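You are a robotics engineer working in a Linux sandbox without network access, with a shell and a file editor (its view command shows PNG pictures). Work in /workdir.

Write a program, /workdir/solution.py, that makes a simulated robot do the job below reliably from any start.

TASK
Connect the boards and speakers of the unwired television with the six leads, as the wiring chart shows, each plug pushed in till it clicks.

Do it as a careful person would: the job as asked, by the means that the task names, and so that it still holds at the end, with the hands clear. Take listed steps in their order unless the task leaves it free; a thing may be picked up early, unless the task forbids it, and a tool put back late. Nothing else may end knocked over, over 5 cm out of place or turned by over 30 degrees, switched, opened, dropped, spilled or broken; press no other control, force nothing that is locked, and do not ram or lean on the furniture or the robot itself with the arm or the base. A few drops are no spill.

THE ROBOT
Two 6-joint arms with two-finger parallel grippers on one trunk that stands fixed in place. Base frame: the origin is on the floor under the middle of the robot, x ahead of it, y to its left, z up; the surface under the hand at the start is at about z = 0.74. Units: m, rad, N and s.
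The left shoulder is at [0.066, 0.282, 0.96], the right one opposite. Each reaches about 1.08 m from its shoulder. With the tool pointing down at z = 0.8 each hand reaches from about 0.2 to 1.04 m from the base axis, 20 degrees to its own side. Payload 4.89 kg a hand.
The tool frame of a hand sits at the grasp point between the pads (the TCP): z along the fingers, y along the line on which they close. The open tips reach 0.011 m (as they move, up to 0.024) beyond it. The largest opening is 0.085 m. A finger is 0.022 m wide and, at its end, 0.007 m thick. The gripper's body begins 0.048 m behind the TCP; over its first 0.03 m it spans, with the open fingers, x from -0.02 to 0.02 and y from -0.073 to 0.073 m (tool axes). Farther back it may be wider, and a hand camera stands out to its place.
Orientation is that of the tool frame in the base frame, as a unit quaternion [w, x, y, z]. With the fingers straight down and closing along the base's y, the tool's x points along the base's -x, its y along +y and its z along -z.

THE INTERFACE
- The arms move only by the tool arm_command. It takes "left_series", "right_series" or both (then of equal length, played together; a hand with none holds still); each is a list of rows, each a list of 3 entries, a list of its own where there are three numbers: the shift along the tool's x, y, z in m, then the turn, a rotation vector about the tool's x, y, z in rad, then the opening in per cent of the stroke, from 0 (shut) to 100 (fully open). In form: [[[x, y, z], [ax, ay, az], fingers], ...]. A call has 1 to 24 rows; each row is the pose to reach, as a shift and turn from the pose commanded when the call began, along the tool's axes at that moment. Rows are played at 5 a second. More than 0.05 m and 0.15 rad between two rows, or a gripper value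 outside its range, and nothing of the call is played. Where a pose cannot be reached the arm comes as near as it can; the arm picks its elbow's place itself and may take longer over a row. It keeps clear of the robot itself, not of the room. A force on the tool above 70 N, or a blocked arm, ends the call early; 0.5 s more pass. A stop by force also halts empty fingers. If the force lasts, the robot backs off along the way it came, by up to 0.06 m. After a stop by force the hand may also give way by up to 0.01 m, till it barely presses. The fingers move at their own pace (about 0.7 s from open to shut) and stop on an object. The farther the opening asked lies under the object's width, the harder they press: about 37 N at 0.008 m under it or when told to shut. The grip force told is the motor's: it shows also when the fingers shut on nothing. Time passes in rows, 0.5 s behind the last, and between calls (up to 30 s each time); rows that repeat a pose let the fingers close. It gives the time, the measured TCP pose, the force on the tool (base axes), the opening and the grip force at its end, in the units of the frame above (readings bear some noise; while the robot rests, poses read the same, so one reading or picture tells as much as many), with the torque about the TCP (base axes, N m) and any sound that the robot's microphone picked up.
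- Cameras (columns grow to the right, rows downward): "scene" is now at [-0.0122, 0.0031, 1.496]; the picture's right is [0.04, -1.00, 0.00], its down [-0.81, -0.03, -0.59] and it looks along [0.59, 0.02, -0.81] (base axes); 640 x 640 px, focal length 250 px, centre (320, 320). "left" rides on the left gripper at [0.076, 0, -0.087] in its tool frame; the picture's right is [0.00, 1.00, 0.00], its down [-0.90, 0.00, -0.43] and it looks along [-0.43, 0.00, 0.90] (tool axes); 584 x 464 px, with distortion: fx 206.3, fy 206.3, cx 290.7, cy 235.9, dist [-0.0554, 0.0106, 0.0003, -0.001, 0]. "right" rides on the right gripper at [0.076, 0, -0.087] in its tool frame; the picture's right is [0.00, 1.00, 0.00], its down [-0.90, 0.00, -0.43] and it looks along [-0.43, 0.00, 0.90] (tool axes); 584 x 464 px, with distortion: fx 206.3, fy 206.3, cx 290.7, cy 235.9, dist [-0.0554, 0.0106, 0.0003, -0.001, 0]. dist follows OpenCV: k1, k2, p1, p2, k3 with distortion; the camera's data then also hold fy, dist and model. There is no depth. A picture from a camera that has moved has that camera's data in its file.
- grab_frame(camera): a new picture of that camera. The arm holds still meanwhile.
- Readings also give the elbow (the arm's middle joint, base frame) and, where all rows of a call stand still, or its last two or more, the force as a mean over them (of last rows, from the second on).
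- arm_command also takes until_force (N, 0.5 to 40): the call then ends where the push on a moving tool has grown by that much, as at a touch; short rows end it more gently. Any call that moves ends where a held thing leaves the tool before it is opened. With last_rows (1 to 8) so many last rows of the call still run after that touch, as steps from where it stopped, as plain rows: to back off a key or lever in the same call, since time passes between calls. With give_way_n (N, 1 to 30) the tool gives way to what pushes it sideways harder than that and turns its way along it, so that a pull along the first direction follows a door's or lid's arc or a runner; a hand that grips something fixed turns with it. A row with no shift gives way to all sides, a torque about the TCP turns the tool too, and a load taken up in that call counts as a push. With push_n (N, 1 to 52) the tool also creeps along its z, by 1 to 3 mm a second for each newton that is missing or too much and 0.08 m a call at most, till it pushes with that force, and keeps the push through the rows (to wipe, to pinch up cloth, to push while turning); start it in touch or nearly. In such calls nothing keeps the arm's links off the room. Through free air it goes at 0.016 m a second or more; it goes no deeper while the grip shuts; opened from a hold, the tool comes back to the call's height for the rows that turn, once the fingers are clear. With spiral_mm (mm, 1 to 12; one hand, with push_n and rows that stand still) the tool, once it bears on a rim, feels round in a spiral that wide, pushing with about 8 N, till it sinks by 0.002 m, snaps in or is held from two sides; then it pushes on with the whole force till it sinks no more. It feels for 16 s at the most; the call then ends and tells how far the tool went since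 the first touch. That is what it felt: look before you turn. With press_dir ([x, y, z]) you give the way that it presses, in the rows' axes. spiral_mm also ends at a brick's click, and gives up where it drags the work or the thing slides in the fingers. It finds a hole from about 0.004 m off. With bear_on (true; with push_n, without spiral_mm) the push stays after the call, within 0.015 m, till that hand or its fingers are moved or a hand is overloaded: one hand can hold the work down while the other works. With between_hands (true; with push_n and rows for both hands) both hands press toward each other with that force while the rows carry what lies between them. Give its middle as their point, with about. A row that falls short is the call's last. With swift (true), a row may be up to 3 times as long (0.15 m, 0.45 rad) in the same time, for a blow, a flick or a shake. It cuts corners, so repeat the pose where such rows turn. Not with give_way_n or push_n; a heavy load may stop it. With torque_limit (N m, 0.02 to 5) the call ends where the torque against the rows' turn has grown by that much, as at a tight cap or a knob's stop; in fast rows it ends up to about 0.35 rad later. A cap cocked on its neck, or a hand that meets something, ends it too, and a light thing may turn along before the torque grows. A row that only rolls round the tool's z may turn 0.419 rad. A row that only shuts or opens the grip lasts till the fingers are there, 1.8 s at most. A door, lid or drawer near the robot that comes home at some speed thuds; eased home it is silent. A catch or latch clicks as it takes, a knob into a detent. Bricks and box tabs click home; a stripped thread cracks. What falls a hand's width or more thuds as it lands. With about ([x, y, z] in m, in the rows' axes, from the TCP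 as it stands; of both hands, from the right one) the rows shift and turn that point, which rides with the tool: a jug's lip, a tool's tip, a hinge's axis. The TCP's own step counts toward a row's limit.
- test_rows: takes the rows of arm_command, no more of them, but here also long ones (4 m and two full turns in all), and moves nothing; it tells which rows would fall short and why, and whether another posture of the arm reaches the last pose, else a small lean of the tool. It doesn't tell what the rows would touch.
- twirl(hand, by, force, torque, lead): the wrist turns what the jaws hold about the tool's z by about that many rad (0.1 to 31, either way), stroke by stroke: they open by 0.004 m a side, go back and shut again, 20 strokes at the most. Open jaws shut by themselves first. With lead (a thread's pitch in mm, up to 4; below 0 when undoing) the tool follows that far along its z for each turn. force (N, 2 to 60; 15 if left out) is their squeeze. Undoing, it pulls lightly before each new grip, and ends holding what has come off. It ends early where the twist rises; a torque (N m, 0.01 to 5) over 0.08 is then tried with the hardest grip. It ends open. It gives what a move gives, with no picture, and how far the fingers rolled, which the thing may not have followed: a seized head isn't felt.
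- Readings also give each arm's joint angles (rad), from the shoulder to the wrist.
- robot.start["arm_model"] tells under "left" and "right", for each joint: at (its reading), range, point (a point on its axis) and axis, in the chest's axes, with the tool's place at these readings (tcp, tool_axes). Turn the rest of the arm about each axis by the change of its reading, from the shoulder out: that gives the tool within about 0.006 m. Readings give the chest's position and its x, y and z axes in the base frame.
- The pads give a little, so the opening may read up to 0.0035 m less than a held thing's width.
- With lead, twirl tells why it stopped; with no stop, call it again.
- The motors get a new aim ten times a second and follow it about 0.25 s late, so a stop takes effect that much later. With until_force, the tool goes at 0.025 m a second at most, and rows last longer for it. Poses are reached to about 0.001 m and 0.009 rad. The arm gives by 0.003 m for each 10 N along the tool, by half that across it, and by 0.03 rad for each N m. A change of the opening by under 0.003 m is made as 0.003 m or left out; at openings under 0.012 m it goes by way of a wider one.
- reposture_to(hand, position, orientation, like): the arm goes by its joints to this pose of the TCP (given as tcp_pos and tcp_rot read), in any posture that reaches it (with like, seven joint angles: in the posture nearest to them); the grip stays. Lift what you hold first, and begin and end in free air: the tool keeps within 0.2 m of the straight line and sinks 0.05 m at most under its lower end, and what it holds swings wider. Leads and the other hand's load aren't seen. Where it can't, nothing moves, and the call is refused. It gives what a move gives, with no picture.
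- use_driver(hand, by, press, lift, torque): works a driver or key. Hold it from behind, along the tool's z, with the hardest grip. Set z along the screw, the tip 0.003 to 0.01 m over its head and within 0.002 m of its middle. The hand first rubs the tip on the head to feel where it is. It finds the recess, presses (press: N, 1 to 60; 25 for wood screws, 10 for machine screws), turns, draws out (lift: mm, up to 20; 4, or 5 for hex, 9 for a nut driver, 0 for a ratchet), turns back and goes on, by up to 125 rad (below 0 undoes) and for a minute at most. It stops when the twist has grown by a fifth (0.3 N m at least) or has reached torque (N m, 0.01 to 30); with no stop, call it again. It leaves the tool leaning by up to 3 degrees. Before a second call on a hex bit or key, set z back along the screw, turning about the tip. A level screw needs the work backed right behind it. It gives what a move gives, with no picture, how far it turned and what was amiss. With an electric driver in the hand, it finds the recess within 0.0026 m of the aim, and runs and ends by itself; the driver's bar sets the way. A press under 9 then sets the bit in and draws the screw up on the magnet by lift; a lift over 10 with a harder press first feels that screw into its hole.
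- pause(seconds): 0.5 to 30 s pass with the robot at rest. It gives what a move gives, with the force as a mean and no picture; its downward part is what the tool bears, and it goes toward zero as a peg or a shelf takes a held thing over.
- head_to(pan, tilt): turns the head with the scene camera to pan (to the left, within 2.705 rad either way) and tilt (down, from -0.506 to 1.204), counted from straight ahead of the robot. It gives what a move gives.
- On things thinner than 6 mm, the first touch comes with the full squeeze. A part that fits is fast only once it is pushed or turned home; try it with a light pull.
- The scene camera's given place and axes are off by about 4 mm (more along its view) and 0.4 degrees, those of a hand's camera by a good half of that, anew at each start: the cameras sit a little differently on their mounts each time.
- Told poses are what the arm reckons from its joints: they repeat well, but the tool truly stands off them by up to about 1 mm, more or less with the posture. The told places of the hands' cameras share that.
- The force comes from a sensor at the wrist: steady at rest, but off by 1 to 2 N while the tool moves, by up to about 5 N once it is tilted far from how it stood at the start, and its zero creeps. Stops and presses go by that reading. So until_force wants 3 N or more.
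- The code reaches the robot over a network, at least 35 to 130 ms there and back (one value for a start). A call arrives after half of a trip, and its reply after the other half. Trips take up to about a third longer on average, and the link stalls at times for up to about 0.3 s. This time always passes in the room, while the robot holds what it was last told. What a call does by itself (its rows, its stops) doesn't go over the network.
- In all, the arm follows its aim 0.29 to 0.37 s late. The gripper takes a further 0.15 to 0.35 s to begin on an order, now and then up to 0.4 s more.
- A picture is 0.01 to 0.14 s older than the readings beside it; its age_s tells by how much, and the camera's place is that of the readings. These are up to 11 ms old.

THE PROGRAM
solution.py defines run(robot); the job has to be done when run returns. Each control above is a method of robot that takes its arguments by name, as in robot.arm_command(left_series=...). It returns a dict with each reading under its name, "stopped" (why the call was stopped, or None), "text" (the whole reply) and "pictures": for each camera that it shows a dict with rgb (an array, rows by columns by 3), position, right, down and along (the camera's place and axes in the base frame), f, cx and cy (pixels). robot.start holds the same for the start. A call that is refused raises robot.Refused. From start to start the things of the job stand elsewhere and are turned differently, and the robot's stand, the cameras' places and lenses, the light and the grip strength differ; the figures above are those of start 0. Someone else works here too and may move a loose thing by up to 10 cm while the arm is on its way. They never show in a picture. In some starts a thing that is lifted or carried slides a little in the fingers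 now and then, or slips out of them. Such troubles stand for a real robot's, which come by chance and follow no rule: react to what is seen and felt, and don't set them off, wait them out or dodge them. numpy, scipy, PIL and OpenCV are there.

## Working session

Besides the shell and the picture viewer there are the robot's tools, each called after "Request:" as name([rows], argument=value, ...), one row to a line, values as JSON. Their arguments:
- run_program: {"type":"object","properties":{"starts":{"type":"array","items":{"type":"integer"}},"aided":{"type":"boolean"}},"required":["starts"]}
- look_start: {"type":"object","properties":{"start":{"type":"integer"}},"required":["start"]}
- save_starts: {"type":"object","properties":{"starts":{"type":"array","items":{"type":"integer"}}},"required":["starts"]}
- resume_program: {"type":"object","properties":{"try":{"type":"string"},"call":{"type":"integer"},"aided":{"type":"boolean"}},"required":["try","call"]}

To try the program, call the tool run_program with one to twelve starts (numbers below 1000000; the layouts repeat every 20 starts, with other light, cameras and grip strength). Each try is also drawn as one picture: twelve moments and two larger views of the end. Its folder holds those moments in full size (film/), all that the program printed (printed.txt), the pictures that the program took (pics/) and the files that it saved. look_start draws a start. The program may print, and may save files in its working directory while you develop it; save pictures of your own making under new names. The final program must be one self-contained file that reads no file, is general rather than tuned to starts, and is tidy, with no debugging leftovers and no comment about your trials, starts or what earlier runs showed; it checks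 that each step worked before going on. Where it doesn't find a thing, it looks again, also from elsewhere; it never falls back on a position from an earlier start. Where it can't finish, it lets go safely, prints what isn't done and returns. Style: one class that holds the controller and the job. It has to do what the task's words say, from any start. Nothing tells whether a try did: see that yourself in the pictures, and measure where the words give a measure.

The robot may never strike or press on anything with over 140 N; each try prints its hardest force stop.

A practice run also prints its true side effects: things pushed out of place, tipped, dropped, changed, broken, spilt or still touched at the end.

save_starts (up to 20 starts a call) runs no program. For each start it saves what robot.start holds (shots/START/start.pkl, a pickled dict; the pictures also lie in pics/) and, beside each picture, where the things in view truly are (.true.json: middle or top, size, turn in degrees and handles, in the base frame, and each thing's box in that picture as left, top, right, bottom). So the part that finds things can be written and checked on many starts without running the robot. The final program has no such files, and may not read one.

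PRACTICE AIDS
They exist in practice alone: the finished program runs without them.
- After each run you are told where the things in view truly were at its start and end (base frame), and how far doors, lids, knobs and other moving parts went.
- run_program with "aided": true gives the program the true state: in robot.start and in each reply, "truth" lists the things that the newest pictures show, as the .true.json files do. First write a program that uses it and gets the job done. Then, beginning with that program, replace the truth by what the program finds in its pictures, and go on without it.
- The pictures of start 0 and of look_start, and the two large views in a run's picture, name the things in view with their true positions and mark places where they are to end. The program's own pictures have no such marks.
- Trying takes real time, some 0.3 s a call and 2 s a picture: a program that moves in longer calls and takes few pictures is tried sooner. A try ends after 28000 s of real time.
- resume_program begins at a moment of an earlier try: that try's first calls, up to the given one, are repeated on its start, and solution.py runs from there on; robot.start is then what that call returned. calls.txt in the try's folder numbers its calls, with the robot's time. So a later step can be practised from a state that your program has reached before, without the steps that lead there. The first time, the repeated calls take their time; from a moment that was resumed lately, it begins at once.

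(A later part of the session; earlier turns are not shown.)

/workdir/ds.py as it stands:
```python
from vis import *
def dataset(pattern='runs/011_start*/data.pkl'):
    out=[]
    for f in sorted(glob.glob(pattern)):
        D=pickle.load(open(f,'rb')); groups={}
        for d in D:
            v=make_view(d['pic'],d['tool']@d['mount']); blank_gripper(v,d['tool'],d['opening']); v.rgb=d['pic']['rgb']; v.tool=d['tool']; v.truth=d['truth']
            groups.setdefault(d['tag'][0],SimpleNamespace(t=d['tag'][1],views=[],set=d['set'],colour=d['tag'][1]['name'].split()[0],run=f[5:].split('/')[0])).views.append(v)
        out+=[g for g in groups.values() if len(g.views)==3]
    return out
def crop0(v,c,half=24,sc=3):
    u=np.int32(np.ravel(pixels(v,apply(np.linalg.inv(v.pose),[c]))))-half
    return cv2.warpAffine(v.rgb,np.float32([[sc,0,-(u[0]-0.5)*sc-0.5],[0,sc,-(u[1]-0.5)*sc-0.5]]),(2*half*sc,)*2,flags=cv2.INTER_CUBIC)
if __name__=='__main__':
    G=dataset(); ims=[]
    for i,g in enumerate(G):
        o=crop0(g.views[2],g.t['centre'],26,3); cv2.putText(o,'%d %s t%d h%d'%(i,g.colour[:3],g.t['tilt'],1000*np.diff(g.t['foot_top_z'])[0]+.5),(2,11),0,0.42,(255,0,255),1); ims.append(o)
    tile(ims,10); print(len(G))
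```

```bash
cd /workdir; sed -n 1,330p src/d_job.py
```

```text
class Wiring:
    """Controller and job. One hand works at a time; a step that fails raises RuntimeError."""

    def __init__(self, robot):
        self.robot = robot
        self.state = robot.start
        self.random = np.random.default_rng(0)
        self.hand = HANDS[0]
        self.aim = {hand: self.tool(hand) for hand in HANDS}
        self.opening = dict.fromkeys(HANDS, STROKE)
        self.mount = {}  # The pose of each hand's camera in its tool's frame.
        self.set, self.set_known = None, False
        self.held = None  # The pose of the held plug in the tool's frame.
        self.refuge = None  # Where the held plug is put down if it cannot go on.
        self.home, self.home_in_doubt = set(), False
        self.likely = {colour: [] for colour in LEADS}  # Places where loose plugs are expected.
        self.spurned = []  # Poses at which a plug could not be gripped.

    # Moving

    def call(self, control, **arguments):
        """Uses a control of the robot and listens for a plug coming out."""
        reply = getattr(self.robot, control)(**arguments)
        self.home_in_doubt |= heard(reply, "pop")
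        return reply

    def tool(self, hand=None):
        """The measured pose of a tool."""
        hand = hand or self.hand
        w, *xyz = self.state[hand + "_tcp_rot"]
        pose = frame(self.state[hand + "_tcp_pos"])
        pose[:3, :3] = Rotation.from_quat([*xyz, w]).as_matrix()
        return pose

    def width(self):
        return self.state[self.hand + "_grip_width"] / MM

    def play(self, poses, **options):
        """Plays tool poses as rows and tells why they were stopped, if they were."""
        hand = self.hand
        for first in range(0, len(poses), 22):
            part = poses[first:first + 22]
            rows = [[step[:3, 3].tolist(), Rotation.from_matrix(step[:3, :3]).as_rotvec().tolist(),
                     100 * self.opening[hand] / STROKE] for step in np.linalg.inv(self.aim[hand]) @ part]
            self.state = self.call("arm_command", **{hand + "_series": rows}, **options)
            self.aim[hand] = self.tool() if self.state["stopped"] else part[-1]
            if self.state["stopped"]:
                return self.state["stopped"]
        return None

    def move(self, *goals, step=0.04, eased=False):
        """Goes through free air by way of these tool poses and comes to rest at the last."""
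        poses = [self.aim[self.hand]]
        for goal in goals:
            poses += path(self.hand, poses[-1], goal, step, eased)
        stopped = self.play(poses[1:] + poses[-1:] * 2)
        if stopped:
            raise RuntimeError(stopped)
        tool = self.tool()
        self.aim[self.hand] = tool if distance(tool, poses[-1]) > 0.004 else shifted(
            poses[-1], (tool - poses[-1])[:3, 3] / 2)

    def travel(self, goal):
        here = self.aim[self.hand]
        level = max(here[2, 3], goal[2, 3], TRAVEL_Z)
        self.move(at_height(here, level), at_height(goal, level), goal)

    def feel(self, goal, force=3, step=0.4 * MM):
        """Creeps toward a pose and tells whether something was met on the way."""
        return bool(self.play(path(self.hand, self.aim[self.hand], goal, step), until_force=force))

    def grip(self, opening):
        self.opening[self.hand] = opening
        self.play([self.aim[self.hand]])

    def carrying(self, plug):
        """The tool pose that brings the held plug to this pose."""
        return plug @ np.linalg.inv(self.held)

    def park(self):
        self.travel(at_height(self.aim[self.hand], max(TABLE_Z + 0.25, self.aim[self.hand][2, 3])))
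        self.opening[self.hand] = STROKE
        self.travel(frame((0.45, 0.62 if self.hand == "left" else -0.62, TABLE_Z + 0.28), np.pi, roll=np.pi))

    def use(self, hand):
        if hand != self.hand:
            self.park()
            self.hand = hand

    # Places

    def spot(self, x, y):
        """Where the middle of a plug would lie at this place (mm) in the set's frame."""
        return apply(self.set, np.array([x, y, ground(x, y) + 4.5]) * MM)

    def place(self, pose):
        return tuple((np.linalg.inv(self.set) @ pose)[:2, 3] / MM)

    def lying(self, pose):
        """The pose of a plug that lies level on whatever is under this one."""
        return frame(self.spot(*self.place(pose)), angles(pose)[0])

    def socket(self, name):
        return self.set @ socket_frame(name)

    def off_chart(self, tool):
        """The tool's pose, drawn back if it would come near the chart."""
        return shifted(tool, min(CHART_X - 30 - self.place(tool)[0], 0) * MM * self.set[:3, 0])

    # Seeing

    def picture(self, camera):
        return self.call("grab_frame", camera=camera)["pictures"][camera]

    def look(self):
        view = make_view(self.picture(self.hand), self.tool() @ self.mount[self.hand])
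        blank_gripper(view, self.tool(), self.width() * MM)
        return view

    def look_over(self, point, height=0.18):
        """A view from above a point, or from as near to that as an arm reaches, clear of the chart."""
        spare = {hand: posture(hand, frame(point, roll=np.pi))[2] for hand in HANDS}
        if spare[self.hand] < min(-0.04, max(spare.values()) - 0.03):
            self.use(max(spare, key=spare.get))
        here, choices = self.aim[self.hand], []
        for yaw in heading(here) + np.arange(0, 360, 20) * DEG:
            above = frame(point + (0, 0, height), yaw, roll=np.pi) @ frame(-self.mount[self.hand][:3, 3])
            tool = within_reach(self.hand, self.off_chart(above) if self.set_known else above)
            if abs(posture(self.hand, tool)[1]) < 2.75:
                choices.append((abs(wrist_turn(self.hand, here, tool)) + 25 * distance(tool, above), tool))
        self.travel(min(choices, key=lambda choice: choice[0])[1])
        return self.look()

    def calibrate(self):
        """Parks the hand and finds its camera's place from two pictures of the open fingers."""
        picture = self.robot.start["pictures"][self.hand]
        told = np.linalg.inv(self.aim[self.hand]) @ make_view(picture).pose
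        told[:3, :3] = Rotation.from_matrix(told[:3, :3]).as_matrix()
        self.park()
        views = [make_view(shot, told) for shot in (picture, self.picture(self.hand))]
        pose = fit(views, finger_model(), np.eye(4), (1.8, 1.8, 1.8, 0, 0, 0), 2.5 * MM, count=600)[1]
        score, pose = fit(views, finger_model(), pose, (0.5, 0.5, 0.5, 0, 0, 0), 1 * MM, count=1000)
        note("mount", score, pose[:3, 3] / MM)
        self.mount[self.hand] = np.linalg.inv(pose) @ told

    def find_set(self):
        """Finds the television roughly with the head and then exactly with a hand's camera."""
        model, turns = set_model(self.home), [frame(yaw=yaw * DEG) for yaw in range(-24, 25, 4)]
        for pan, tilt in ((0.12, 0.8), (0.4, 0.7), (-0.2, 0.9)):
            self.park()
            self.call("head_to", pan=pan, tilt=tilt)
            view = make_view(self.picture("scene"))
            for rough, pose in scan(view, model, np.array([0.72, 0.1, TABLE_Z]), 0.35, turns, 16 * MM, 2, count=400):
                views = [self.look_over(apply(pose, (-0.03, y, 0)), 0.3) for y in (-0.07, 0.07)]
                pose = fit(views, model, pose, (10, 10, 0, 0, 0, 3), 10 * MM, count=600)[1]
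                score, pose = fit(views, model, pose, (2, 2, 0, 0, 0, 0.7), 4 * MM, count=900)
                sockets = [max(fit([view], socket_model(name, 0 if name in self.home else None), pose @ socket_frame(name),
                                   (1.5, 1.5, 0, 0, 0, 0), 2.5 * MM, count=100, rounds=5)[0] for view in views)
                           for name in SOCKETS]
                note("set", rough, score, pose, np.array(sockets))
                if np.median(sockets) > 0.18:
                    self.set, self.set_known = pose, True
                    return
        raise RuntimeError("the television was not found")

    def suspects(self, colour, view, middle):
        """Poses around a point at which a view seems to show a loose plug of this colour, the best first."""
        model, turns = plug_model(colour), [frame(yaw=yaw * DEG) for yaw in range(0, 360, 12)]
        found = [fit([view], model, pose, (1, 1, 0, 0, 0, 6), 2.2 * MM) for dx in (-0.035, 0.035) for dy in (-0.035, 0.035)
                 for _, pose in scan(view, model, middle + (dx, dy, 0), 0.038, turns, 2.5 * MM, 3)]
        taken = [offset(self.socket(name), 11) for name in SOCKETS] + [self.socket(name) for name in self.home] + self.spurned
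        poses = []
        note("candidates", colour, [view], sorted(found, key=lambda entry: -entry[0])[:4])
        for score, pose in sorted(found, key=lambda entry: -entry[0]):
            if (score > 0.14 and self.place(pose)[0] < CHART_X and worn_colour([view], LEADS[colour].width, pose) == colour
                    and not any(overlap(view, pose, other) for other in taken + poses)):
                poses.append(pose)
        return poses[:2]

    def examine(self, colour, first, pose):
        """Looks at a suspect from other sides; if it is a plug of this colour, gives its pose and the views."""
        aside = self.tool()[:3, 1] * 0.04
        aside *= 1 if aside @ (pose - first.pose)[:3, 3] > 0 else -1
        views = [first, self.look_over(pose[:3, 3] + aside, 0.17)]
        ray, rise = (first.pose - pose)[:3, 3], (self.lying(pose) - pose)[2, 3]
        pose = max((fit(views, plug_model(colour), shifted(pose, ray * (rise + up * MM) / ray[2]), (1, 1, 2, 0, 0, 4),
                        2.5 * MM, count=120, rounds=5) for up in range(-14, 29, 7)), key=lambda entry: entry[0])[1]
        score, pose = fit_plug(views, colour, pose)
        if 0.14 < score < 0.25:
            views.append(self.look_over(pose[:3, 3] + np.cross(aside, (0, 0, 1)), 0.16))
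            score, pose = fit_plug(views, colour, pose)
        note("plug", colour, views, [(score, pose)])
        return (pose, views) if score > 0.19 and worn_colour(views, LEADS[colour].width, pose) == colour else None

    def find_plug(self, colour):
        """Searches for a loose plug, first where it is likely to be and then all round."""
        lead = LEADS[colour]
        anchors = [SOCKETS[name][:2] for name in lead.sockets if name in self.home]
        places = self.likely[colour][:3] + (anchors or [(-lead.length / 2 - 15, lead.beside)])
        around = [(x, y) for x in range(-420, 91, 125) for y in range(-625, 626, 125)
                  if all(np.hypot(x - ax, y - ay) < lead.length + 90 for ax, ay in anchors)]
        for place in places + sorted(around, key=lambda place: np.hypot(*np.subtract(place, places[0]))):
            middle = self.spot(*place) + (*self.random.uniform(-0.008, 0.008, 2), 0)
            view = self.look_over(middle)
            for pose in self.suspects(colour, view, middle):
                found = self.examine(colour, view, pose)
                if found:
                    self.likely[colour].insert(0, self.place(found[0]))
                    return found
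        self.spurned = []
        raise RuntimeError(f"no loose {colour} plug was found")

    def is_seated(self, name):
        """Whether a socket is seen with its plug fully home."""
        socket, views = self.socket(name), []
        for aside in (-25, 25):
            views.append(self.look_over(offset(socket, -10, aside)[:3, 3], 0.15))
            scores = [fit(views, socket_model(name, gap), socket, (2.5, 2.5, 1, 0, 0, 0), 2.2 * MM)[0]
                      for gap in (0, 3.5, 7, 11)]
            note("seated", name, views, [(scores[0], socket)], np.array(scores))
            if scores[0] == max(scores) > 0.2:
                return True
        return scores[0] == max(scores) > 0.16

    def inspect(self):
        """Looks at every plug that was pushed home, and strikes off those that are not."""
        self.home_in_doubt = False
        for colour, lead in LEADS.items():
            for name in lead.sockets:
                if name in self.home and not self.is_seated(name):
                    self.home.remove(name)
                    self.likely[colour].insert(0, SOCKETS[name][:2])

    # Handling

    def choose_grasp(self, colour, plug, goal, turn=None):
        """The handiest hand and grasp that reach both poses of the plug, with this turn between them."""
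        choices = []
        for hand in HANDS:
            for side in (1, -1):
                for lean in side * np.arange(-15, 46, 5):
                    hold = grasp(LEADS[colour].width, side, lean * DEG)
                    tools = [plug @ hold, goal @ hold]
                    postures = [posture(hand, shifted(tool, (0, 0, 0.02))) for tool in tools]
                    if all(abs(roll) < 2.96 and spare > 0.002 for _, roll, spare in postures) and (
                            turn is None or abs(wrist_turn(hand, *tools) - turn) < np.pi):
                        stretch = max(0, 0.02 - min(spare for *_, spare in postures))
                        choices.append((abs(lean) + 4 * (side < 0) + 6 * (hand != self.hand) + 600 * stretch,
                                        hand, hold, side, lean))
        return min(choices, key=lambda choice: choice[0], default=None)

    def choose_stage(self, colour, plug, socket):
        """Where to lay a lead before the set so that another grasp can bring its plug to the socket."""
        choices = []
        for way in (-1, 1):
            for y in (-100, 0, 100):
                stage = self.set @ frame(np.array([STAGE_X, y + way * LEADS[colour].length / 2, 4.5]) * MM, way * np.pi / 2)
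                legs = [self.choose_grasp(colour, plug, stage), self.choose_grasp(colour, stage, socket)]
                if all(legs):
                    choices.append((legs[0][0] + legs[1][0], stage, legs[0]))
        return min(choices, key=lambda choice: choice[0], default=(0, None, None))[1:]

    def take(self, colour, plug, views, hand, hold):
        """Grips a loose plug by its sides and lifts it, first drawing it out of any socket."""
        width = LEADS[colour].width * MM
        self.spurned.append(plug)
        self.use(hand)
        self.opening[hand] = wide = width + 0.009
        self.travel(shifted(plug @ hold, (0, 0, 0.024)))
        view = self.look()
        score = fit([view], plug_model(colour), plug, (1.5, 1.5, 0, 0, 0, 3), 2.2 * MM)[0]
        note("before", colour, [view], [(score, plug)])
        if score < 0.11:
            raise RuntimeError(f"the {colour} plug is no longer there")
        score, plug = fit_plug(views + [view], colour, plug)
        note("plug", colour, views + [view], [(score, plug)])
        tool, growth = plug @ hold, fingertip(width) - fingertip(wide)
        self.move(offset(tool, z=-18), step=0.02)
        if (self.feel(offset(tool, z=-3), force=4, step=1.5 * MM)
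                or self.feel(shifted(tool, (0, 0, -growth - 2 * MM)))):
            rise = self.tool()[2, 3] + growth * abs(tool[2, 2]) + 0.5 * MM - tool[2, 3]
            note("touch", rise / MM)
            if rise > 5 * MM:
                raise RuntimeError(f"something is in the fingers' way at the {colour} plug")
            tool = shifted(tool, (0, 0, rise))
        self.move(tool, step=0.003)
        self.held, self.refuge = np.linalg.inv(hold), self.lying(plug)
        self.grip(0)
        self.check_grip(colour)
        self.spurned = []
        if any(distance(plug, self.socket(name)) < 0.009 for name in SOCKETS):
            self.refuge = self.lying(offset(plug, -32))
            tool = shifted(tool, -0.012 * plug[:3, 0])
            self.move(tool, step=0.004)
        if self.feel(shifted(tool, (0, 0, 0.03) - 0.004 * plug[:3, 0]), force=10, step=3 * MM):
            raise RuntimeError(f"the {colour} plug does not come up freely")

    def check_grip(self, colour):
        note("width", self.width())
        if abs(self.width() - LEADS[colour].width) > 1.3:
            raise RuntimeError(f"the fingers do not hold the {colour} plug")

    def lay_lead(self, colour, rest, end):
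        """Lifts the whole lead, sets the hanging plug down at `rest` and draws the held one to `end`."""
        length = (LEADS[colour].length + 20) * MM
        plug = self.tool() @ self.held
        plug = frame(plug[:3, 3], angles(plug)[0])
        high = TABLE_Z + 0.075 + length
        drop = np.sqrt(length ** 2 - HANG ** 2) * 0.95
        self.move(*(self.off_chart(self.carrying(plug @ frame((share * (HANG - length), 0, up * drop - 0.03))))
                    for share, up in ((0.1, 0.45), (0.45, 0.8), (1, 1))), step=0.02)
        self.move(at_height(self.aim[self.hand], high + 0.02), step=0.02)
        way = (end[:3, 3] - rest)[:2]
        foot = frame(rest, np.arctan2(way[1], way[0]))
        self.move(self.carrying(at_height(foot @ frame((HANG, 0, 0)), high)), step=0.035, eased=True)
        note("hang", colour)
        for ahead, up in ((0, 1), (0.3, 0.87), (0.6, 0.66), (0.85, 0.42)):
            self.move(self.carrying(foot @ frame((HANG + (np.linalg.norm(way) - HANG) * ahead, 0, drop * up))), step=0.012)
        self.move(self.carrying(end), step=0.012)

    def sighting_pose(self, name, other_end):
        """Where to hold a plug so that the camera sees its socket past the fingers."""
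        socket = self.socket(name)
        if self.held[0, 0] > 0:
            return offset(socket, -14 - 12 * max(self.held[2, 0], 0), 0, 28)
        side = np.sign(apply(np.linalg.inv(socket), other_end)[1])
        return offset(socket, 8, side * (self.width() + 10), 35)
```

```bash
cd /workdir; sed -n 331,800p src/d_job.py
```

```text
    def sight_socket(self, colour, name):
        """Measures the held plug and its socket in one view, and gives the socket's pose."""
        self.check_grip(colour)
        view, model = self.look(), plug_model(colour)
        own = [SimpleNamespace(**{**vars(view), "pose": self.mount[self.hand]})]
        held = fit(own, model, self.held, (2, 0.5, 0, 0, 0, 0), 2.2 * MM)[1]
        score, held = fit(own, model, held, (0.5, 0.3, 0, 0, 0, 0), 1.5 * MM)
        note("held", colour, own, [(score, held)], np.linalg.inv(self.held) @ held)
        self.held = held
        socket = fit([view], socket_model(name), self.socket(name), (2.5, 2.5, 0, 0, 0, 0), 2.5 * MM)[1]
        score, socket = fit([view], socket_model(name), socket, (0.6, 0.6, 0, 0, 0, 0), 1.5 * MM)
        note("socket", name, [view], [(score, socket)], np.linalg.inv(self.socket(name)) @ socket)
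        if score < 0.19:
            self.set_known = False
            raise RuntimeError(f"the {name} socket is not where it was")
        self.set = shifted(self.set, (socket - self.socket(name))[:3, 3])
        return socket

    def plug_in(self, colour, name):
        """Lines the held plug up, taking its height from a touch on the socket's roof, and pushes it home."""
        socket = self.sight_socket(colour, name)
        self.move(at_height(self.carrying(offset(socket, -2.8)), self.aim[self.hand][2, 3]),
                  self.carrying(offset(socket, -2.8, 0, 12)), step=0.008)
        if not self.feel(self.carrying(offset(socket, -2.8, 0, 3.5))):
            raise RuntimeError(f"the {colour} plug missed the roof of the {name} socket")
        note("roof", np.linalg.inv(socket) @ self.tool() @ self.held)
        socket = at_height(socket, (self.tool() @ self.held)[2, 3] - NOSE_ON_ROOF)
        self.move(*(self.carrying(offset(socket, x, 0, z)) for x, z in ((-3, 9.5), (-12, 9.5), (-12, 0), (-9, 0))), step=0.004)
        depth = 0
        for beyond, step in ((4.5, 5), (8, 20)):
            self.play(path(self.hand, self.aim[self.hand], self.carrying(offset(socket, depth + beyond)), step * MM))
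            clicked = heard(self.state, "snap")
            depth = (np.linalg.inv(socket) @ self.tool() @ self.held)[0, 3] / MM
            note("push", beyond, (np.linalg.inv(socket) @ self.tool() @ self.held)[:3, 3] / MM, -np.array(self.state[self.hand + "_force"]) @ socket[:3, :3], clicked)
            self.play([self.carrying(offset(socket, depth if clicked else depth - 2))] * 2)
            if clicked or heard(self.state, "snap"):
                self.home.add(name)
                self.set = shifted(self.set, max(depth - 1, 0) * MM * socket[:3, 0])
                return self.release(colour)
        self.move(self.carrying(offset(socket, depth - 12)), step=2 * MM)
        self.set_known = False
        raise RuntimeError(f"the {colour} plug did not click into the {name} socket")

    def release(self, colour):
        self.held = None
        self.grip((max(self.width(), LEADS[colour].width) + 7) * MM)
        clear = offset(self.aim[self.hand], z=-15)
        self.move(clear, at_height(clear, max(clear[2, 3], TRAVEL_Z)), step=0.012)

    def put_down(self, colour):
        """Sets the held plug down at its refuge, by touch, and lets go."""
        try:
            if self.width() > 1.5:
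                goal, here = self.carrying(self.refuge), self.aim[self.hand]
                if distance(goal, here) > 0.008:
                    level = max(here[2, 3], goal[2, 3] + 0.035)
                    self.move(at_height(here, level), at_height(goal, level), shifted(goal, (0, 0, 0.035)), step=0.012)
                self.feel(shifted(goal, (0, 0, -3 * MM)), step=1.2 * MM)
        finally:
            self.likely[colour].insert(0, self.place(self.tool() @ self.held))
            self.release(colour)

    # The job

    def first_plug(self, colour):
        """Brings a lead to the set and plugs one end in; if no grasp reaches that far, lays it nearer."""
        lead = LEADS[colour]
        name, rest = lead.sockets[0], self.spot(*lead.rest)
        plug, views = self.find_plug(colour)
        socket, stage = self.socket(name), None
        before = self.lying(offset(socket, -32))
        turn = wrap(angles(socket)[0] - angles(plug)[0])
        laid = distance(plug, before) < 0.025 and abs(turn) < 1
        choice = self.choose_grasp(colour, plug, socket, turn if laid else None)
        if choice is None:
            stage, choice = self.choose_stage(colour, plug, socket)
        if choice is None:
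            self.spurned.append(plug)
            raise RuntimeError(f"the {colour} plug is out of reach")
        note("grasp", choice[1], *choice[3:], stage is not None)
        self.take(colour, plug, views, *choice[1:3])
        if stage is not None:
            self.refuge = stage
            self.lay_lead(colour, offset(stage, -lead.length)[:3, 3], offset(stage, z=35))
            return self.put_down(colour)
        self.refuge, self.likely[colour] = before, [lead.rest]
        if laid:
            self.approach(name, rest)
        else:
            self.lay_lead(colour, rest, self.sighting_pose(name, rest))
        self.plug_in(colour, name)

    def second_plug(self, colour):
        """Swings the free plug of a lead round to its socket and plugs it in."""
        name, other = sorted(LEADS[colour].sockets, key=self.home.__contains__)
        plug, views = self.find_plug(colour)
        socket, anchor = self.socket(name), self.socket(other)
        choice = self.choose_grasp(colour, plug, socket, bend(anchor, plug, socket))
        if choice is None:
            raise RuntimeError(f"the {colour} plug is out of reach")
        note("grasp", choice[1], *choice[3:], False)
        self.take(colour, plug, views, *choice[1:3])
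        self.approach(name, anchor[:3, 3])
        self.plug_in(colour, name)

    def approach(self, name, other_end):
        tool = self.carrying(self.sighting_pose(name, other_end))
        self.move(shifted(tool, (0, 0, 0.015)), tool, step=0.012)

    def attempt(self, step, *arguments):
        """Runs a step and tells whether it went through."""
        try:
            step(*arguments)
            return True
        except (RuntimeError, self.robot.Refused) as trouble:
            print("Trouble:", trouble)
            return False

    def advance(self, colour):
        """Takes the next step that this lead needs."""
        if not self.set_known:
            self.find_set()
        if self.home_in_doubt:
            self.inspect()
        plugged = self.home.intersection(LEADS[colour].sockets)
        if len(plugged) < 2:
            (self.second_plug if plugged else self.first_plug)(colour)

    def connect(self, colour):
        """Plugs in both ends of a lead; if the second end keeps failing, starts over with the first."""
        failures = 0
        for _ in range(TRIES):
            plugged = self.home.intersection(LEADS[colour].sockets)
            if len(plugged) == 2:
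                return
            if plugged and failures >= 3:
                self.home -= plugged
                self.likely[colour], failures = [SOCKETS[name][:2] for name in plugged], 0
            failures = 0 if self.attempt(self.advance, colour) else failures + 1
            if self.held is not None:
                self.attempt(self.put_down, colour)

    def run(self):
        for self.hand in reversed(HANDS):
            self.calibrate()
        for _ in range(ROUNDS):
            for colour in LEADS:
                self.connect(colour)
            if self.set_known and self.attempt(self.inspect) and len(self.home) == len(SOCKETS):
                break
        self.attempt(self.park)
        missing = [name for name in SOCKETS if name not in self.home]
        print("Not plugged in: " + ", ".join(missing) if missing else "All twelve plugs are home.")


def run(robot):
    Wiring(robot).run()
```

```bash
cd /workdir; ls runs; ls runs/012*; cat brief.py; cat nv.py; cat t15.py; cat t16.py
```

```text
002_start1
003_start0
004_start0
005_start0
006_start0
007_start0
008_start0
009_start0
009_start10
009_start3
010_start0
010_start11
010_start15
010_start18
010_start5
010_start7
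011_start20
011_start23
011_start25
011_start27
011_start30
011_start34
012_start21
012_start22
012_start25
012_start26
012_start35
012_start39
runs/012_start21:
calls.txt
film
film.png
log.txt
n004.pkl
n005.pkl
n007.pkl
n008.pkl
n012.pkl
n013.pkl
n016.pkl
n017.pkl
n018.pkl
n019.pkl
n020.pkl
n021.pkl
n023.pkl
n024.pkl
n028.pkl
n029.pkl
n032.pkl
n033.pkl
n035.pkl
n036.pkl
n040.pkl
n041.pkl
n044.pkl
n045.pkl
n047.pkl
n048.pkl
n052.pkl
n053.pkl
n056.pkl
n057.pkl
n059.pkl
n060.pkl
n064.pkl
n065.pkl
n068.pkl
n069.pkl
n071.pkl
n072.pkl
n076.pkl
n077.pkl
n080.pkl
n081.pkl
n083.pkl
n084.pkl
n088.pkl
n089.pkl
n092.pkl
n093.pkl
n095.pkl
n096.pkl
n100.pkl
n101.pkl
n104.pkl
n105.pkl
n107.pkl
n108.pkl
n111.pkl
n112.pkl
n114.pkl
n115.pkl
n119.pkl
n120.pkl
n123.pkl
n124.pkl
n126.pkl
n127.pkl
n131.pkl
n132.pkl
n135.pkl
n136.pkl
n138.pkl
n139.pkl
n142.pkl
n143.pkl
n147.pkl
n148.pkl
n150.pkl
n151.pkl
n153.pkl
n154.pkl
n155.pkl
n156.pkl
n157.pkl
n158.pkl
n159.pkl
n160.pkl
n161.pkl
n162.pkl
n163.pkl
n164.pkl
n165.pkl
n166.pkl
n167.pkl
n168.pkl
n169.pkl
n170.pkl
n171.pkl
n173.pkl
n174.pkl
n176.pkl
n177.pkl
n179.pkl
n180.pkl
n183.pkl
n184.pkl
n187.pkl
n188.pkl
n189.pkl
n190.pkl
n191.pkl
n192.pkl
n193.pkl
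n194.pkl
n195.pkl
n196.pkl
n197.pkl
n198.pkl
n199.pkl
n201.pkl
n202.pkl
n204.pkl
n205.pkl
n206.pkl
n207.pkl
n208.pkl
n209.pkl
n210.pkl
n211.pkl
n212.pkl
n213.pkl
n214.pkl
n215.pkl
n216.pkl
n217.pkl
n218.pkl
n219.pkl
n220.pkl
n221.pkl
n222.pkl
n224.pkl
n225.pkl
n227.pkl
n228.pkl
n230.pkl
n231.pkl
n234.pkl
n235.pkl
pics
printed.txt
solution.py

runs/012_start22:
calls.txt
film
film.png
log.txt
n006.pkl
n007.pkl
n009.pkl
n010.pkl
n014.pkl
n015.pkl
n018.pkl
n019.pkl
n020.pkl
n021.pkl
n022.pkl
n023.pkl
n025.pkl
n026.pkl
n030.pkl
n031.pkl
n034.pkl
n035.pkl
n037.pkl
n038.pkl
n042.pkl
n043.pkl
n046.pkl
n047.pkl
n049.pkl
n050.pkl
n054.pkl
n055.pkl
n058.pkl
n059.pkl
n061.pkl
n062.pkl
n066.pkl
n067.pkl
n070.pkl
n071.pkl
n073.pkl
n074.pkl
n078.pkl
n079.pkl
n082.pkl
n083.pkl
n085.pkl
n086.pkl
n089.pkl
n090.pkl
n093.pkl
n094.pkl
n096.pkl
n097.pkl
n101.pkl
n102.pkl
n106.pkl
n107.pkl
n109.pkl
n110.pkl
n113.pkl
n114.pkl
n116.pkl
n117.pkl
n121.pkl
n122.pkl
pics
printed.txt
solution.py

runs/012_start25:
calls.txt
film
film.png
log.txt
n006.pkl
n007.pkl
n009.pkl
n010.pkl
n014.pkl
n015.pkl
n018.pkl
n019.pkl
n021.pkl
n022.pkl
n026.pkl
n027.pkl
n030.pkl
n031.pkl
n033.pkl
n034.pkl
n038.pkl
n039.pkl
n042.pkl
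n043.pkl
n045.pkl
n046.pkl
n050.pkl
n051.pkl
n054.pkl
n055.pkl
n057.pkl
n058.pkl
n062.pkl
n063.pkl
n066.pkl
n067.pkl
n069.pkl
n070.pkl
n074.pkl
n075.pkl
n078.pkl
n079.pkl
n081.pkl
n082.pkl
n086.pkl
n087.pkl
n090.pkl
n091.pkl
n093.pkl
n094.pkl
n098.pkl
n099.pkl
n102.pkl
n103.pkl
n105.pkl
n106.pkl
n110.pkl
n111.pkl
n114.pkl
n115.pkl
n117.pkl
n118.pkl
n122.pkl
n123.pkl
n126.pkl
n127.pkl
n129.pkl
n130.pkl
n134.pkl
n135.pkl
n138.pkl
n139.pkl
n141.pkl
n142.pkl
n146.pkl
n147.pkl
n150.pkl
n151.pkl
n152.pkl
n153.pkl
n154.pkl
n155.pkl
n156.pkl
n157.pkl
n158.pkl
n159.pkl
n160.pkl
n161.pkl
pics
printed.txt
solution.py

runs/012_start26:
calls.txt
film
film.png
log.txt
n004.pkl
n005.pkl
n007.pkl
n008.pkl
n011.pkl
n012.pkl
n015.pkl
n016.pkl
n018.pkl
n019.pkl
n023.pkl
n024.pkl
n027.pkl
n028.pkl
n030.pkl
n031.pkl
n035.pkl
n036.pkl
n039.pkl
n040.pkl
n042.pkl
n043.pkl
n047.pkl
n048.pkl
n051.pkl
n052.pkl
n054.pkl
n055.pkl
n059.pkl
n060.pkl
n063.pkl
n064.pkl
n066.pkl
n067.pkl
n071.pkl
n072.pkl
n075.pkl
n076.pkl
n078.pkl
n079.pkl
n083.pkl
n084.pkl
n087.pkl
n088.pkl
n090.pkl
n091.pkl
n095.pkl
n096.pkl
n099.pkl
n100.pkl
n102.pkl
n103.pkl
n107.pkl
n108.pkl
n111.pkl
n112.pkl
n114.pkl
n115.pkl
n119.pkl
n120.pkl
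n123.pkl
n124.pkl
n126.pkl
n127.pkl
n131.pkl
n132.pkl
n135.pkl
n136.pkl
n138.pkl
n139.pkl
n143.pkl
n144.pkl
n147.pkl
n148.pkl
n149.pkl
n150.pkl
n151.pkl
n152.pkl
n153.pkl
n154.pkl
n155.pkl
n156.pkl
n157.pkl
n158.pkl
pics
printed.txt
solution.py

runs/012_start35:
calls.txt
film
film.png
log.txt
n004.pkl
n005.pkl
n007.pkl
n008.pkl
n012.pkl
n013.pkl
n016.pkl
n017.pkl
n019.pkl
n020.pkl
n024.pkl
n025.pkl
n028.pkl
n029.pkl
n031.pkl
n032.pkl
n036.pkl
n037.pkl
n040.pkl
n041.pkl
n043.pkl
n044.pkl
n048.pkl
n049.pkl
n052.pkl
n053.pkl
n055.pkl
n056.pkl
n060.pkl
n061.pkl
n064.pkl
n065.pkl
n067.pkl
n068.pkl
n072.pkl
n073.pkl
n076.pkl
n077.pkl
n079.pkl
n080.pkl
n084.pkl
n085.pkl
n088.pkl
n089.pkl
n091.pkl
n092.pkl
n096.pkl
n097.pkl
n100.pkl
n101.pkl
n103.pkl
n104.pkl
n108.pkl
n109.pkl
n112.pkl
n113.pkl
n115.pkl
n116.pkl
n120.pkl
n121.pkl
n124.pkl
n125.pkl
n127.pkl
n128.pkl
n132.pkl
n133.pkl
n136.pkl
n137.pkl
n139.pkl
n140.pkl
n144.pkl
n145.pkl
n148.pkl
n149.pkl
n150.pkl
n151.pkl
n152.pkl
n153.pkl
n154.pkl
n155.pkl
n156.pkl
n157.pkl
n158.pkl
n159.pkl
pics
printed.txt
solution.py

runs/012_start39:
calls.txt
film
film.png
log.txt
n004.pkl
n005.pkl
n007.pkl
n008.pkl
n011.pkl
n012.pkl
n014.pkl
n015.pkl
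n018.pkl
n019.pkl
n024.pkl
n025.pkl
n027.pkl
n028.pkl
n031.pkl
n032.pkl
n035.pkl
n036.pkl
n038.pkl
n039.pkl
n043.pkl
n044.pkl
n047.pkl
n048.pkl
n050.pkl
n051.pkl
n055.pkl
n056.pkl
n059.pkl
n060.pkl
n062.pkl
n063.pkl
n067.pkl
n068.pkl
n071.pkl
n072.pkl
n074.pkl
n075.pkl
n079.pkl
n080.pkl
n083.pkl
n084.pkl
n086.pkl
n087.pkl
n091.pkl
n092.pkl
n095.pkl
n096.pkl
n098.pkl
n099.pkl
n103.pkl
n104.pkl
n107.pkl
n108.pkl
n110.pkl
n111.pkl
n115.pkl
n116.pkl
n119.pkl
n120.pkl
n122.pkl
n123.pkl
n126.pkl
n127.pkl
n129.pkl
n130.pkl
n134.pkl
n135.pkl
n139.pkl
n140.pkl
n142.pkl
n143.pkl
n147.pkl
n148.pkl
n151.pkl
n152.pkl
n154.pkl
n155.pkl
n159.pkl
n160.pkl
n163.pkl
n164.pkl
n166.pkl
n167.pkl
n170.pkl
n171.pkl
n176.pkl
n177.pkl
n179.pkl
n180.pkl
n183.pkl
n184.pkl
n186.pkl
n187.pkl
n190.pkl
n191.pkl
n193.pkl
n194.pkl
n197.pkl
n198.pkl
n201.pkl
n202.pkl
n203.pkl
n204.pkl
n205.pkl
n206.pkl
n207.pkl
n208.pkl
n209.pkl
n210.pkl
n211.pkl
n212.pkl
n213.pkl
n215.pkl
n216.pkl
n218.pkl
n219.pkl
n220.pkl
n221.pkl
n222.pkl
n223.pkl
n224.pkl
n225.pkl
n226.pkl
n227.pkl
n228.pkl
n229.pkl
n230.pkl
n231.pkl
n232.pkl
n233.pkl
n234.pkl
n235.pkl
n237.pkl
n238.pkl
n240.pkl
n241.pkl
n243.pkl
n244.pkl
n247.pkl
n248.pkl
n251.pkl
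n252.pkl
n253.pkl
n254.pkl
n255.pkl
n256.pkl
n257.pkl
n258.pkl
n259.pkl
n260.pkl
n261.pkl
n262.pkl
n263.pkl
n265.pkl
n266.pkl
n268.pkl
n269.pkl
n270.pkl
n271.pkl
n272.pkl
n273.pkl
n274.pkl
n275.pkl
n276.pkl
n277.pkl
n278.pkl
n279.pkl
n280.pkl
n281.pkl
n282.pkl
n283.pkl
n284.pkl
n285.pkl
n287.pkl
n288.pkl
n290.pkl
n291.pkl
n293.pkl
n294.pkl
n297.pkl
n298.pkl
n301.pkl
n302.pkl
n303.pkl
n304.pkl
n305.pkl
n306.pkl
n307.pkl
n308.pkl
n309.pkl
n310.pkl
n311.pkl
n312.pkl
n313.pkl
n315.pkl
n316.pkl
n318.pkl
n319.pkl
n320.pkl
n321.pkl
n322.pkl
n323.pkl
n324.pkl
n325.pkl
n326.pkl
n327.pkl
n328.pkl
n329.pkl
n330.pkl
n331.pkl
n332.pkl
n333.pkl
n334.pkl
n335.pkl
n337.pkl
n338.pkl
n340.pkl
n341.pkl
n343.pkl
n344.pkl
n347.pkl
n348.pkl
n351.pkl
n352.pkl
n353.pkl
n354.pkl
n355.pkl
n356.pkl
n357.pkl
n358.pkl
n359.pkl
n360.pkl
n361.pkl
n362.pkl
n363.pkl
n365.pkl
n366.pkl
n368.pkl
n369.pkl
n370.pkl
n371.pkl
n372.pkl
n373.pkl
n374.pkl
n375.pkl
n376.pkl
n377.pkl
n378.pkl
n379.pkl
n380.pkl
n381.pkl
n382.pkl
n383.pkl
n384.pkl
n385.pkl
n386.pkl
n387.pkl
n388.pkl
n389.pkl
n390.pkl
n391.pkl
n392.pkl
n393.pkl
n394.pkl
n395.pkl
n396.pkl
n397.pkl
n399.pkl
n400.pkl
n402.pkl
n403.pkl
n404.pkl
n405.pkl
n406.pkl
n407.pkl
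n408.pkl
n409.pkl
n410.pkl
n411.pkl
n412.pkl
n413.pkl
n414.pkl
n415.pkl
n416.pkl
n417.pkl
n418.pkl
n419.pkl
n420.pkl
n422.pkl
n423.pkl
n426.pkl
n427.pkl
n430.pkl
n431.pkl
n432.pkl
n433.pkl
n434.pkl
n435.pkl
n436.pkl
n437.pkl
n438.pkl
n439.pkl
n440.pkl
n441.pkl
n442.pkl
n444.pkl
n445.pkl
n447.pkl
n448.pkl
n449.pkl
n450.pkl
n451.pkl
n452.pkl
n453.pkl
n454.pkl
n455.pkl
n456.pkl
n457.pkl
n458.pkl
n459.pkl
n460.pkl
n461.pkl
n462.pkl
n463.pkl
n464.pkl
n466.pkl
n467.pkl
n469.pkl
n470.pkl
n472.pkl
n473.pkl
n476.pkl
n477.pkl
n478.pkl
n479.pkl
n480.pkl
n481.pkl
n482.pkl
n483.pkl
n484.pkl
n485.pkl
n486.pkl
n487.pkl
n488.pkl
n489.pkl
n491.pkl
n492.pkl
n496.pkl
n497.pkl
n500.pkl
n501.pkl
n502.pkl
n503.pkl
n504.pkl
n505.pkl
n506.pkl
n507.pkl
n508.pkl
n509.pkl
n510.pkl
pics
printed.txt
solution.py
import sys,re
# compact log: one line per step
for run in sys.argv[1:]:
  out=[];line='';seat=[]
  for l in open('runs/'+run.replace('_','_start')+'/log.txt'):
    l=l.rstrip(); m=re.match(r'(\d+) c(\d+) t(\d+) (\w) (\w+) ?(.*)',l)
    if not m:
        out.append(line); line=''; out.append('  '+l.strip()[:130]); continue
    n,c,t,h,tag,r=m.groups(); tr=re.search(r'TRUE\((.*)\)',r); tr='T'+tr[1] if tr else ''
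    if tag=='candidates':
        f=re.findall(r'\((-?[\d.]+) <',r)
        if line.endswith(']') and r.split()[0] in line: line+='[%s]'%f[0]
        else: out.append(line); line='%s c%s %s %s [%s]'%(n,c,h,r.split()[0],f[0] if f else '')
    elif tag=='plug':
        f=re.search(r'\(\((-?[\d.]+) <(.*?)\|(.*?)>',r); p=[round(float(x)) for x in f[2].split()+f[3].split()]
        new=' {%s %s %s}'%(f[1],','.join(map(str,p if p[4] or p[5] else p[:4])),tr)
        line=re.sub(r' \{[^}]*\}(?= [LR][+-]\S*$)','',line)+new
    elif tag=='grasp': f=r.split(); line+=' %s%s%s%s'%(f[0][0].upper(),'+' if f[1]=='1' else '-',int(f[2])*int(f[1]),'STAGE' if f[3]=='True' else '')
    elif tag=='touch': line+=' tch'+r[:-1]
    elif tag=='width':
        if ' w'+str(round(float(r))) not in line: line+=' w'+str(round(float(r)))
    elif tag=='held': f=re.search(r'\((-?[\d.]+)\) <(.*?)\|(.*?)>',r); line+=' held%s(%s %s)'%(f[1],f[2].split()[0],tr)
    elif tag=='socket': f=re.search(r'(.*) p\d+ \((-?[\d.]+)\) <(.*?)\|',r); line+=' %s%s(%s)'%(f[1][-5:],f[2],','.join(f[3].split()[:2]))
    elif tag=='roof': line+=' roof'+r.split('|')[0].split()[-1]
    elif tag=='push': f=re.findall(r'-?[\d.]+',r); line+=' %.0f:%.0f'%(float(f[1]),float(f[4]))+('!' if 'True' in r else '')
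    elif tag=='seated':
        f=[int(round(100*float(x))) for x in re.search(r'\[(.*)\]',r)[1].split()]
        if not line.startswith('seat'): out.append(line); line='seat %s'%n
        line+=' %d/%d'%(f[0],max(f[1:]))
    elif tag in('front','before','mount'): pass
    elif tag=='set': out.append(line); line='%s c%s set %s med %s'%(n,c,re.search(r'<.*>',r)[0],sorted(re.search(r'\[(.*)\]',r)[1].split())[5])
    else: out.append(line); line='%s c%s %s %s %s'%(n,c,h,tag,r[:150])
  print('==',run); print('\n'.join(l for l in out+[line] if l))
# nv.py cols scale run:n[:i] ... : the views stored with notes
import sys,pickle,cv2,numpy as np,glob
cols=int(sys.argv[1]); sc=float(sys.argv[2]); ims=[]
for a in sys.argv[3:]:
    f=a.split(':'); d=glob.glob('runs/%s*'%f[0])[0] if '_' not in f[0] else 'runs/'+f[0].replace('_','_start')
    t=pickle.load(open('%s/n%03d.pkl'%(d,int(f[1])),'rb')); im=t[2][int(f[2]) if len(f)>2 else -1]['rgb'][:380,:,::-1]
    im=cv2.resize(np.ascontiguousarray(im),None,fx=sc,fy=sc,interpolation=cv2.INTER_CUBIC); cv2.putText(im,a+' '+t[0],(5,15),0,0.5,(0,255,255),1); ims.append(im)
while len(ims)%cols: ims.append(ims[0]*0)
cv2.imwrite('v/a.png',np.vstack([np.hstack(ims[i:i+cols]) for i in range(0,len(ims),cols)]))
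from vis import *
from PIL import Image
from multiprocessing import Pool
import re
def pic(f):
    j=json.load(open(f)); c=j.get('camera',j); p={k:np.array(c[k]) if isinstance(c[k],list) else c[k] for k in ('position','right','down','along','f','cx','cy')}
    p['rgb']=np.array(Image.open(f[:-5]+'.png').convert('RGB')); return p
cases=[]
for r in sorted(glob.glob('runs/01[02]_start*')):
    log=open(r+('/log.txt' if '012' in r else '/printed.txt')).read()
    xy=np.array(re.search(r' set .*?<(\S+) (\S+)',log).groups(),float)/1000
    fs=[f for f in sorted(glob.glob(r+'/pics/*scene.json')) if '/000_' not in f]
    for f in (fs[:1] if '010' in r else fs[:4]): cases.append((f,xy))
full=set_model()
models={'full':full,'big':full[:12]}
def one(c):
    f,xy=c; v=make_view(pic(f)); out=f[5:].replace('start','').replace('/pics/',' ')[:12]
    for k,m in models.items():
      for gap in (16,10):
        R=scan(v,m,np.array([.72,.1,TABLE_Z]),.35,[frame(yaw=y*DEG) for y in range(-24,25,4)],gap*MM,4,count=400)
        t=[s for s,P in R if np.linalg.norm(P[:2,3]-xy)<.025]; o=[s for s,P in R if np.linalg.norm(P[:2,3]-xy)>=.025]
        out+=' | %s%d %2.0f/%2.0f'%(k,gap,100*max(t,default=-.09),100*max(o))
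    return out
if __name__=='__main__':
    with Pool(2) as p: print('\n'.join(p.map(one,cases)))
from ds import *
from multiprocessing import Pool
import re
def views_of(views):
    vs=[]
    for d in views:
        v=SimpleNamespace(**d); v.log=tones(cv2.GaussianBlur(np.float32(d['rgb']),(0,0),0.5)); blank_gripper(v,d['tool'],d['opening']); vs.append(v)
    return vs
cases=[]
for r in sorted(glob.glob('runs/012_start*')):
    L=open(r+'/log.txt').read().split('\n')
    for a,b in zip(L,L[1:]):
        m=re.match(r'(\d+) .* plug .*TRUE.* p(-?\d+)\)',b)
        if ' before ' in a and m and int(m[1])<200: cases.append((r+'/n%03d.pkl'%int(m[1]),int(m[2])))
def one(c):
    tag,name,views,found,S,hand,mount=pickle.load(open(c[0],'rb')); vs=views_of(views); m=plug_model(name); P=found[0][1]
    s0,P=fit(vs,m,frame(P[:3,3],angles(P)[0]),(.5,.5,.8,0,0,2),1.8*MM)
    Q=fit(vs,m,P,(1,1,2,0,10,3),2.2*MM)[1]; s1,Q=fit(vs,m,Q,(.5,.5,1,0,5,2),1.5*MM,count=500)
    return name,c[1],angles(Q)[1]/DEG,s1-fit(vs,m,P,(.5,.5,1,0,0,2),1.5*MM,count=500)[0]
if __name__=='__main__':
    with Pool(2) as p: R=p.map(one,cases)
    for c in LEADS: print(c,' '.join('%d:%.0f(%.0f)'%(r[1],r[2],100*r[3]) for r in R if r[0]==c))
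```

```bash
cd /workdir; ls runs/012_start25/film | head -20; python3 brief.py 012_25 | cut -c1-260; python3 brief.py 012_21 | cut -c1-260 | head -40
```

```text
00_0s.png
01_40s.png
02_64s.png
03_108s.png
04_141s.png
05_197s.png
06_249s.png
07_351s.png
08_444s.png
09_613s.png
10_717s.png
11_833s.png
== 012_25
3 c14 set <780.9 179.6 740.0|0.3 -0.0 0.0> med 0.04
4 c18 set <460.7 -242.1 740.0|0.3 -0.0 0.0> med -0.01
5 c27 set <746.1 179.3 740.0|0.1 -0.0 0.0> med 0.44
6 c29 L blue [0.44] L+0 {0.41 -139,-453,11,-178 T0,-0,1 p0} tch1.4 w11 held0.31(0.8 T-1,-0,-0 p0) eaker0.47(0.3,-0.6) roof7.3 1:11!
18 c57 L blue [0.43] L+0 {0.36 90,-35,27,-77 T-1,-0,1 p0} tch1.6 w11 held0.26(0.3 T-1,-0,-0 p0)  LEFT0.42(0.4,-0.0) roof7.5 1:8!
30 c78 L yellow [0.47] L+0 {0.47 -113,351,11,180 T0,-0,1 p0} tch1.5 w15 held0.25(1.0 T-1,0,0 p-2) board0.47(1.4,-0.5) roof7.0 0:11!
42 c106 L yellow [0.46] L-0 {0.40 -61,-27,27,-93 T0,-0,1 p0} tch1.3 w15 held0.17(-0.8 T1,0,0 p-3) utlet0.39(-1.8,-0.0) roof6.5 0:12!
54 c128 L green [0.44] L+0 {0.47 -93,411,10,-180,-1,-1 T1,-0,2 p0} tch3.1 w11 held0.27(1.1 T-1,-0,0 p2) RIGHT0.41(-0.3,-0.3) roof7.4 0:11!
66 c157 L green [0.43] L+0 {0.41 -76,100,27,97 T0,0,1 p0} tch1.4 w11 held0.24(1.1 T-1,-0,0 p0) eaker0.37(0.1,0.1) roof7.5 0:10!
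78 c180 L grey [0.48] L+0 {0.47 -110,-397,10,-179 T0,-0,2 p0} tch2.5 w19 held0.30(1.2 T-0,0,0 p0) board0.51(0.6,-0.6) roof6.8 0:13!
90 c208 L grey [0.35] L-0 {0.33 104,-13,26,-13 T-1,-0,2 p0} tch2.2 w19 held0.22(-1.5 T0,-0,0 p0)  KEYS0.37(-0.9,-0.5) roof6.8 0:9!
102 c229 L white [0.62] L+0 {0.59 -99,-338,11,-178 T-1,0,1 p0} tch0.7 w27 held0.25(0.0 T-1,-1,1 p-4) PANEL0.45(1.8,1.1) roof6.0 -1:11!
114 c258 L white [0.49] L-0 {0.33 48,115,27,111 T0,0,1 p0} tch1.2 w27 held0.30(-0.8 T1,0,0 p0) board0.37(-2.1,0.1) roof6.8 0:16!
126 c280 L red [0.50] L+0 {0.45 -124,291,11,-180 T0,-0,1 p0} tch1.1 w23 held0.25(-0.2 T-0,0,0 p-5) utlet0.48(1.1,-1.9) roof6.0 -0:10!
138 c308 L red [0.48] L+0 {0.46 66,-116,36,-88 T0,-0,2 p-1} tch1.3 w23 held0.29(0.2 T-1,0,1 p-1) UPPLY0.45(1.1,0.3) roof6.7 0:12!
seat 150 36/24 41/28 31/22 33/25 38/27 38/28 28/18 34/21 41/35 39/27 21/19 37/25
  All twelve plugs are home.
== 012_21
3 c15 set <847.8 79.2 740.0|0.1 -0.0 0.0> med 0.31
4 c19 R blue [0.35] R+-15 {0.36 -129,-440,12,179 T-2,-1,0 p0} tch0.3 w11 held0.04(0.9 T-2,-0,0 p-3) eaker0.35(2.4,-0.6) roof7.1 1:11!
16 c52 L blue [0.14][0.28][0.10][0.17][0.35] R+0 {0.22 -32,-55,26,-128 T-0,0,2 p0} tch2.2 w11 held0.19(0.8 T-1,-1,1 p0)  LEFT0.39(1.2,1.0) roof7.1 0:10!
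32 c90 L yellow [0.41] L+0 {0.40 -114,351,11,179 T-0,-1,1 p0} tch1.1 w15 held0.20(0.1 T-0,-0,1 p0) board0.39(1.6,0.6) roof6.7 0:9!
44 c118 L yellow [0.39] L-0 {0.35 -60,-26,26,-91 T-1,1,2 p0} tch1.9 w15 held0.10(-1.4 T1,1,-0 p0) utlet0.34(-1.1,-0.6) roof7.4 0:11!
56 c140 L green [0.31] L+0 {0.32 -93,411,10,-180 T1,-0,2 p0} tch2.2 w11 held0.23(2.2 T-2,-0,1 p0) RIGHT0.35(-0.1,0.0) roof7.1 1:11!
68 c169 L green [0.28] L+0 {0.23 -76,100,28,99 T-0,0,1 p0} tch0.6 w11 held0.20(-0.6 T-0,0,1 p0) eaker0.32(-0.1,-0.1) roof7.1 0:11!
80 c196 R grey [0.39] R+0 {0.40 -97,-385,11,179 T-1,-1,1 p0} tch0.5 w19 held0.21(0.1 T-0,-1,0 p-1) board0.42(1.2,-0.1) roof6.7 0:14!
92 c228 L grey [0.29] L--10 {0.23 99,-34,28,-23 T-0,-0,1 p2} tch0.3 w19 held0.20(-0.7 T-0,1,0 p1)  KEYS0.32(-0.5,-0.6) roof7.1 0:9!
104 c254 R white [0.50] R+0STAGE {0.49 -82,-326,12,180 T-1,-0,0 p0} tch0.5 w27
111 c279 R white [0.56] L+35 {0.46 -265,-185,4,-91 T-1,-0,1 p0} tch0.4 w27 held0.15(-0.1 T-1,0,1 p-4) PANEL0.40(1.2,1.8) roof6.1 -1:11!
123 c310 L white [0.33] L+10 {0.34 47,115,28,110 T-0,-0,0 p0} tch0.6 w27 held0.24(1.5 T-1,-0,1 p0) board0.39(-0.9,1.3) roof6.5 0:14!
135 c333 L red [0.35] L+0 {0.36 -127,290,13,-180 T-1,0,-1 p0} w23 held0.23(-0.5 T-1,-0,0 p-4) utlet0.38(-0.1,0.2) roof7.1 -3:14 -1:11
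147 c364 L red [0.41] L+10 {0.36 22,-112,36,-103 T0,0,2 p0} tch11.2
  Trouble: something is in the fingers' way at the red plug
153 c373 L red [0.37][0.21][0.11][0.19] {0.07 51,-71,52,-11 }
158 c386 R red [0.46][0.18][0.10][0.07][0.11][0.10][0.11][0.08][0.08][0.09][0.01][0.01]
  Trouble: no loose red plug was found
170 c413 L red [0.40] L+10 {0.33 22,-112,35,-102 T1,0,3 p0} tch11.6
  Trouble: something is in the fingers' way at the red plug
176 c427 L red [0.24] L+0 {0.23 63,124,36,91 T1,1,2 p-4} w23
  ! c440  ['heard: pop']
 w23 held0.25(0.5 T-0,-1,2 p-4) utlet0.41(0.3,-0.0) roof5.7 -1:9!
seat 187 32/25 39/23 35/22 35/22 39/25 38/25 33/19 31/20 33/28 41/31 29/27
198 c481 L red [0.33] L+10 {0.36 15,-111,35,-105 T-0,1,3 p0} tch11.1
  Trouble: something is in the fingers' way at the red plug
204 c490 L red [0.37][0.22][0.10][0.42][0.16] {0.09 47,-55,40,-12 }
210 c505 R red [0.09][0.16][0.21][0.07][0.10][0.12][0.09][0.07][0.03][0.01][0.01]
  Trouble: no loose red plug was found
221 c530 L red [0.39] L+10 {0.30 16,-111,34,-107 T0,-0,3 p0} tch12.2
  Trouble: something is in the fingers' way at the red plug
227 c544 L red [0.22] L+0 {0.22 63,124,36,91 T1,1,2 p-4} w23
  ! c557  ['heard: pop']
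 w23 held0.26(0.2 T1,-0,2 p-4) utlet0.40(-0.0,0.2) roof5.3 -3:18 -2:17
  Trouble: the red plug did not click into the supply outlet socket
239 c589 set <560.5 -178.6 740.0|-0.2 -0.0 0.0> med -0.03
240 c593 set <568.5 337.2 740.0|-28.9 -0.0 0.0> med -0.04
241 c602 set <547.1 -208.6 740.0|-12.5 -0.0 0.0> med -0.02
242 c606 set <547.3 -110.9 740.0|-9.7 -0.0 0.0> med -0.01
```

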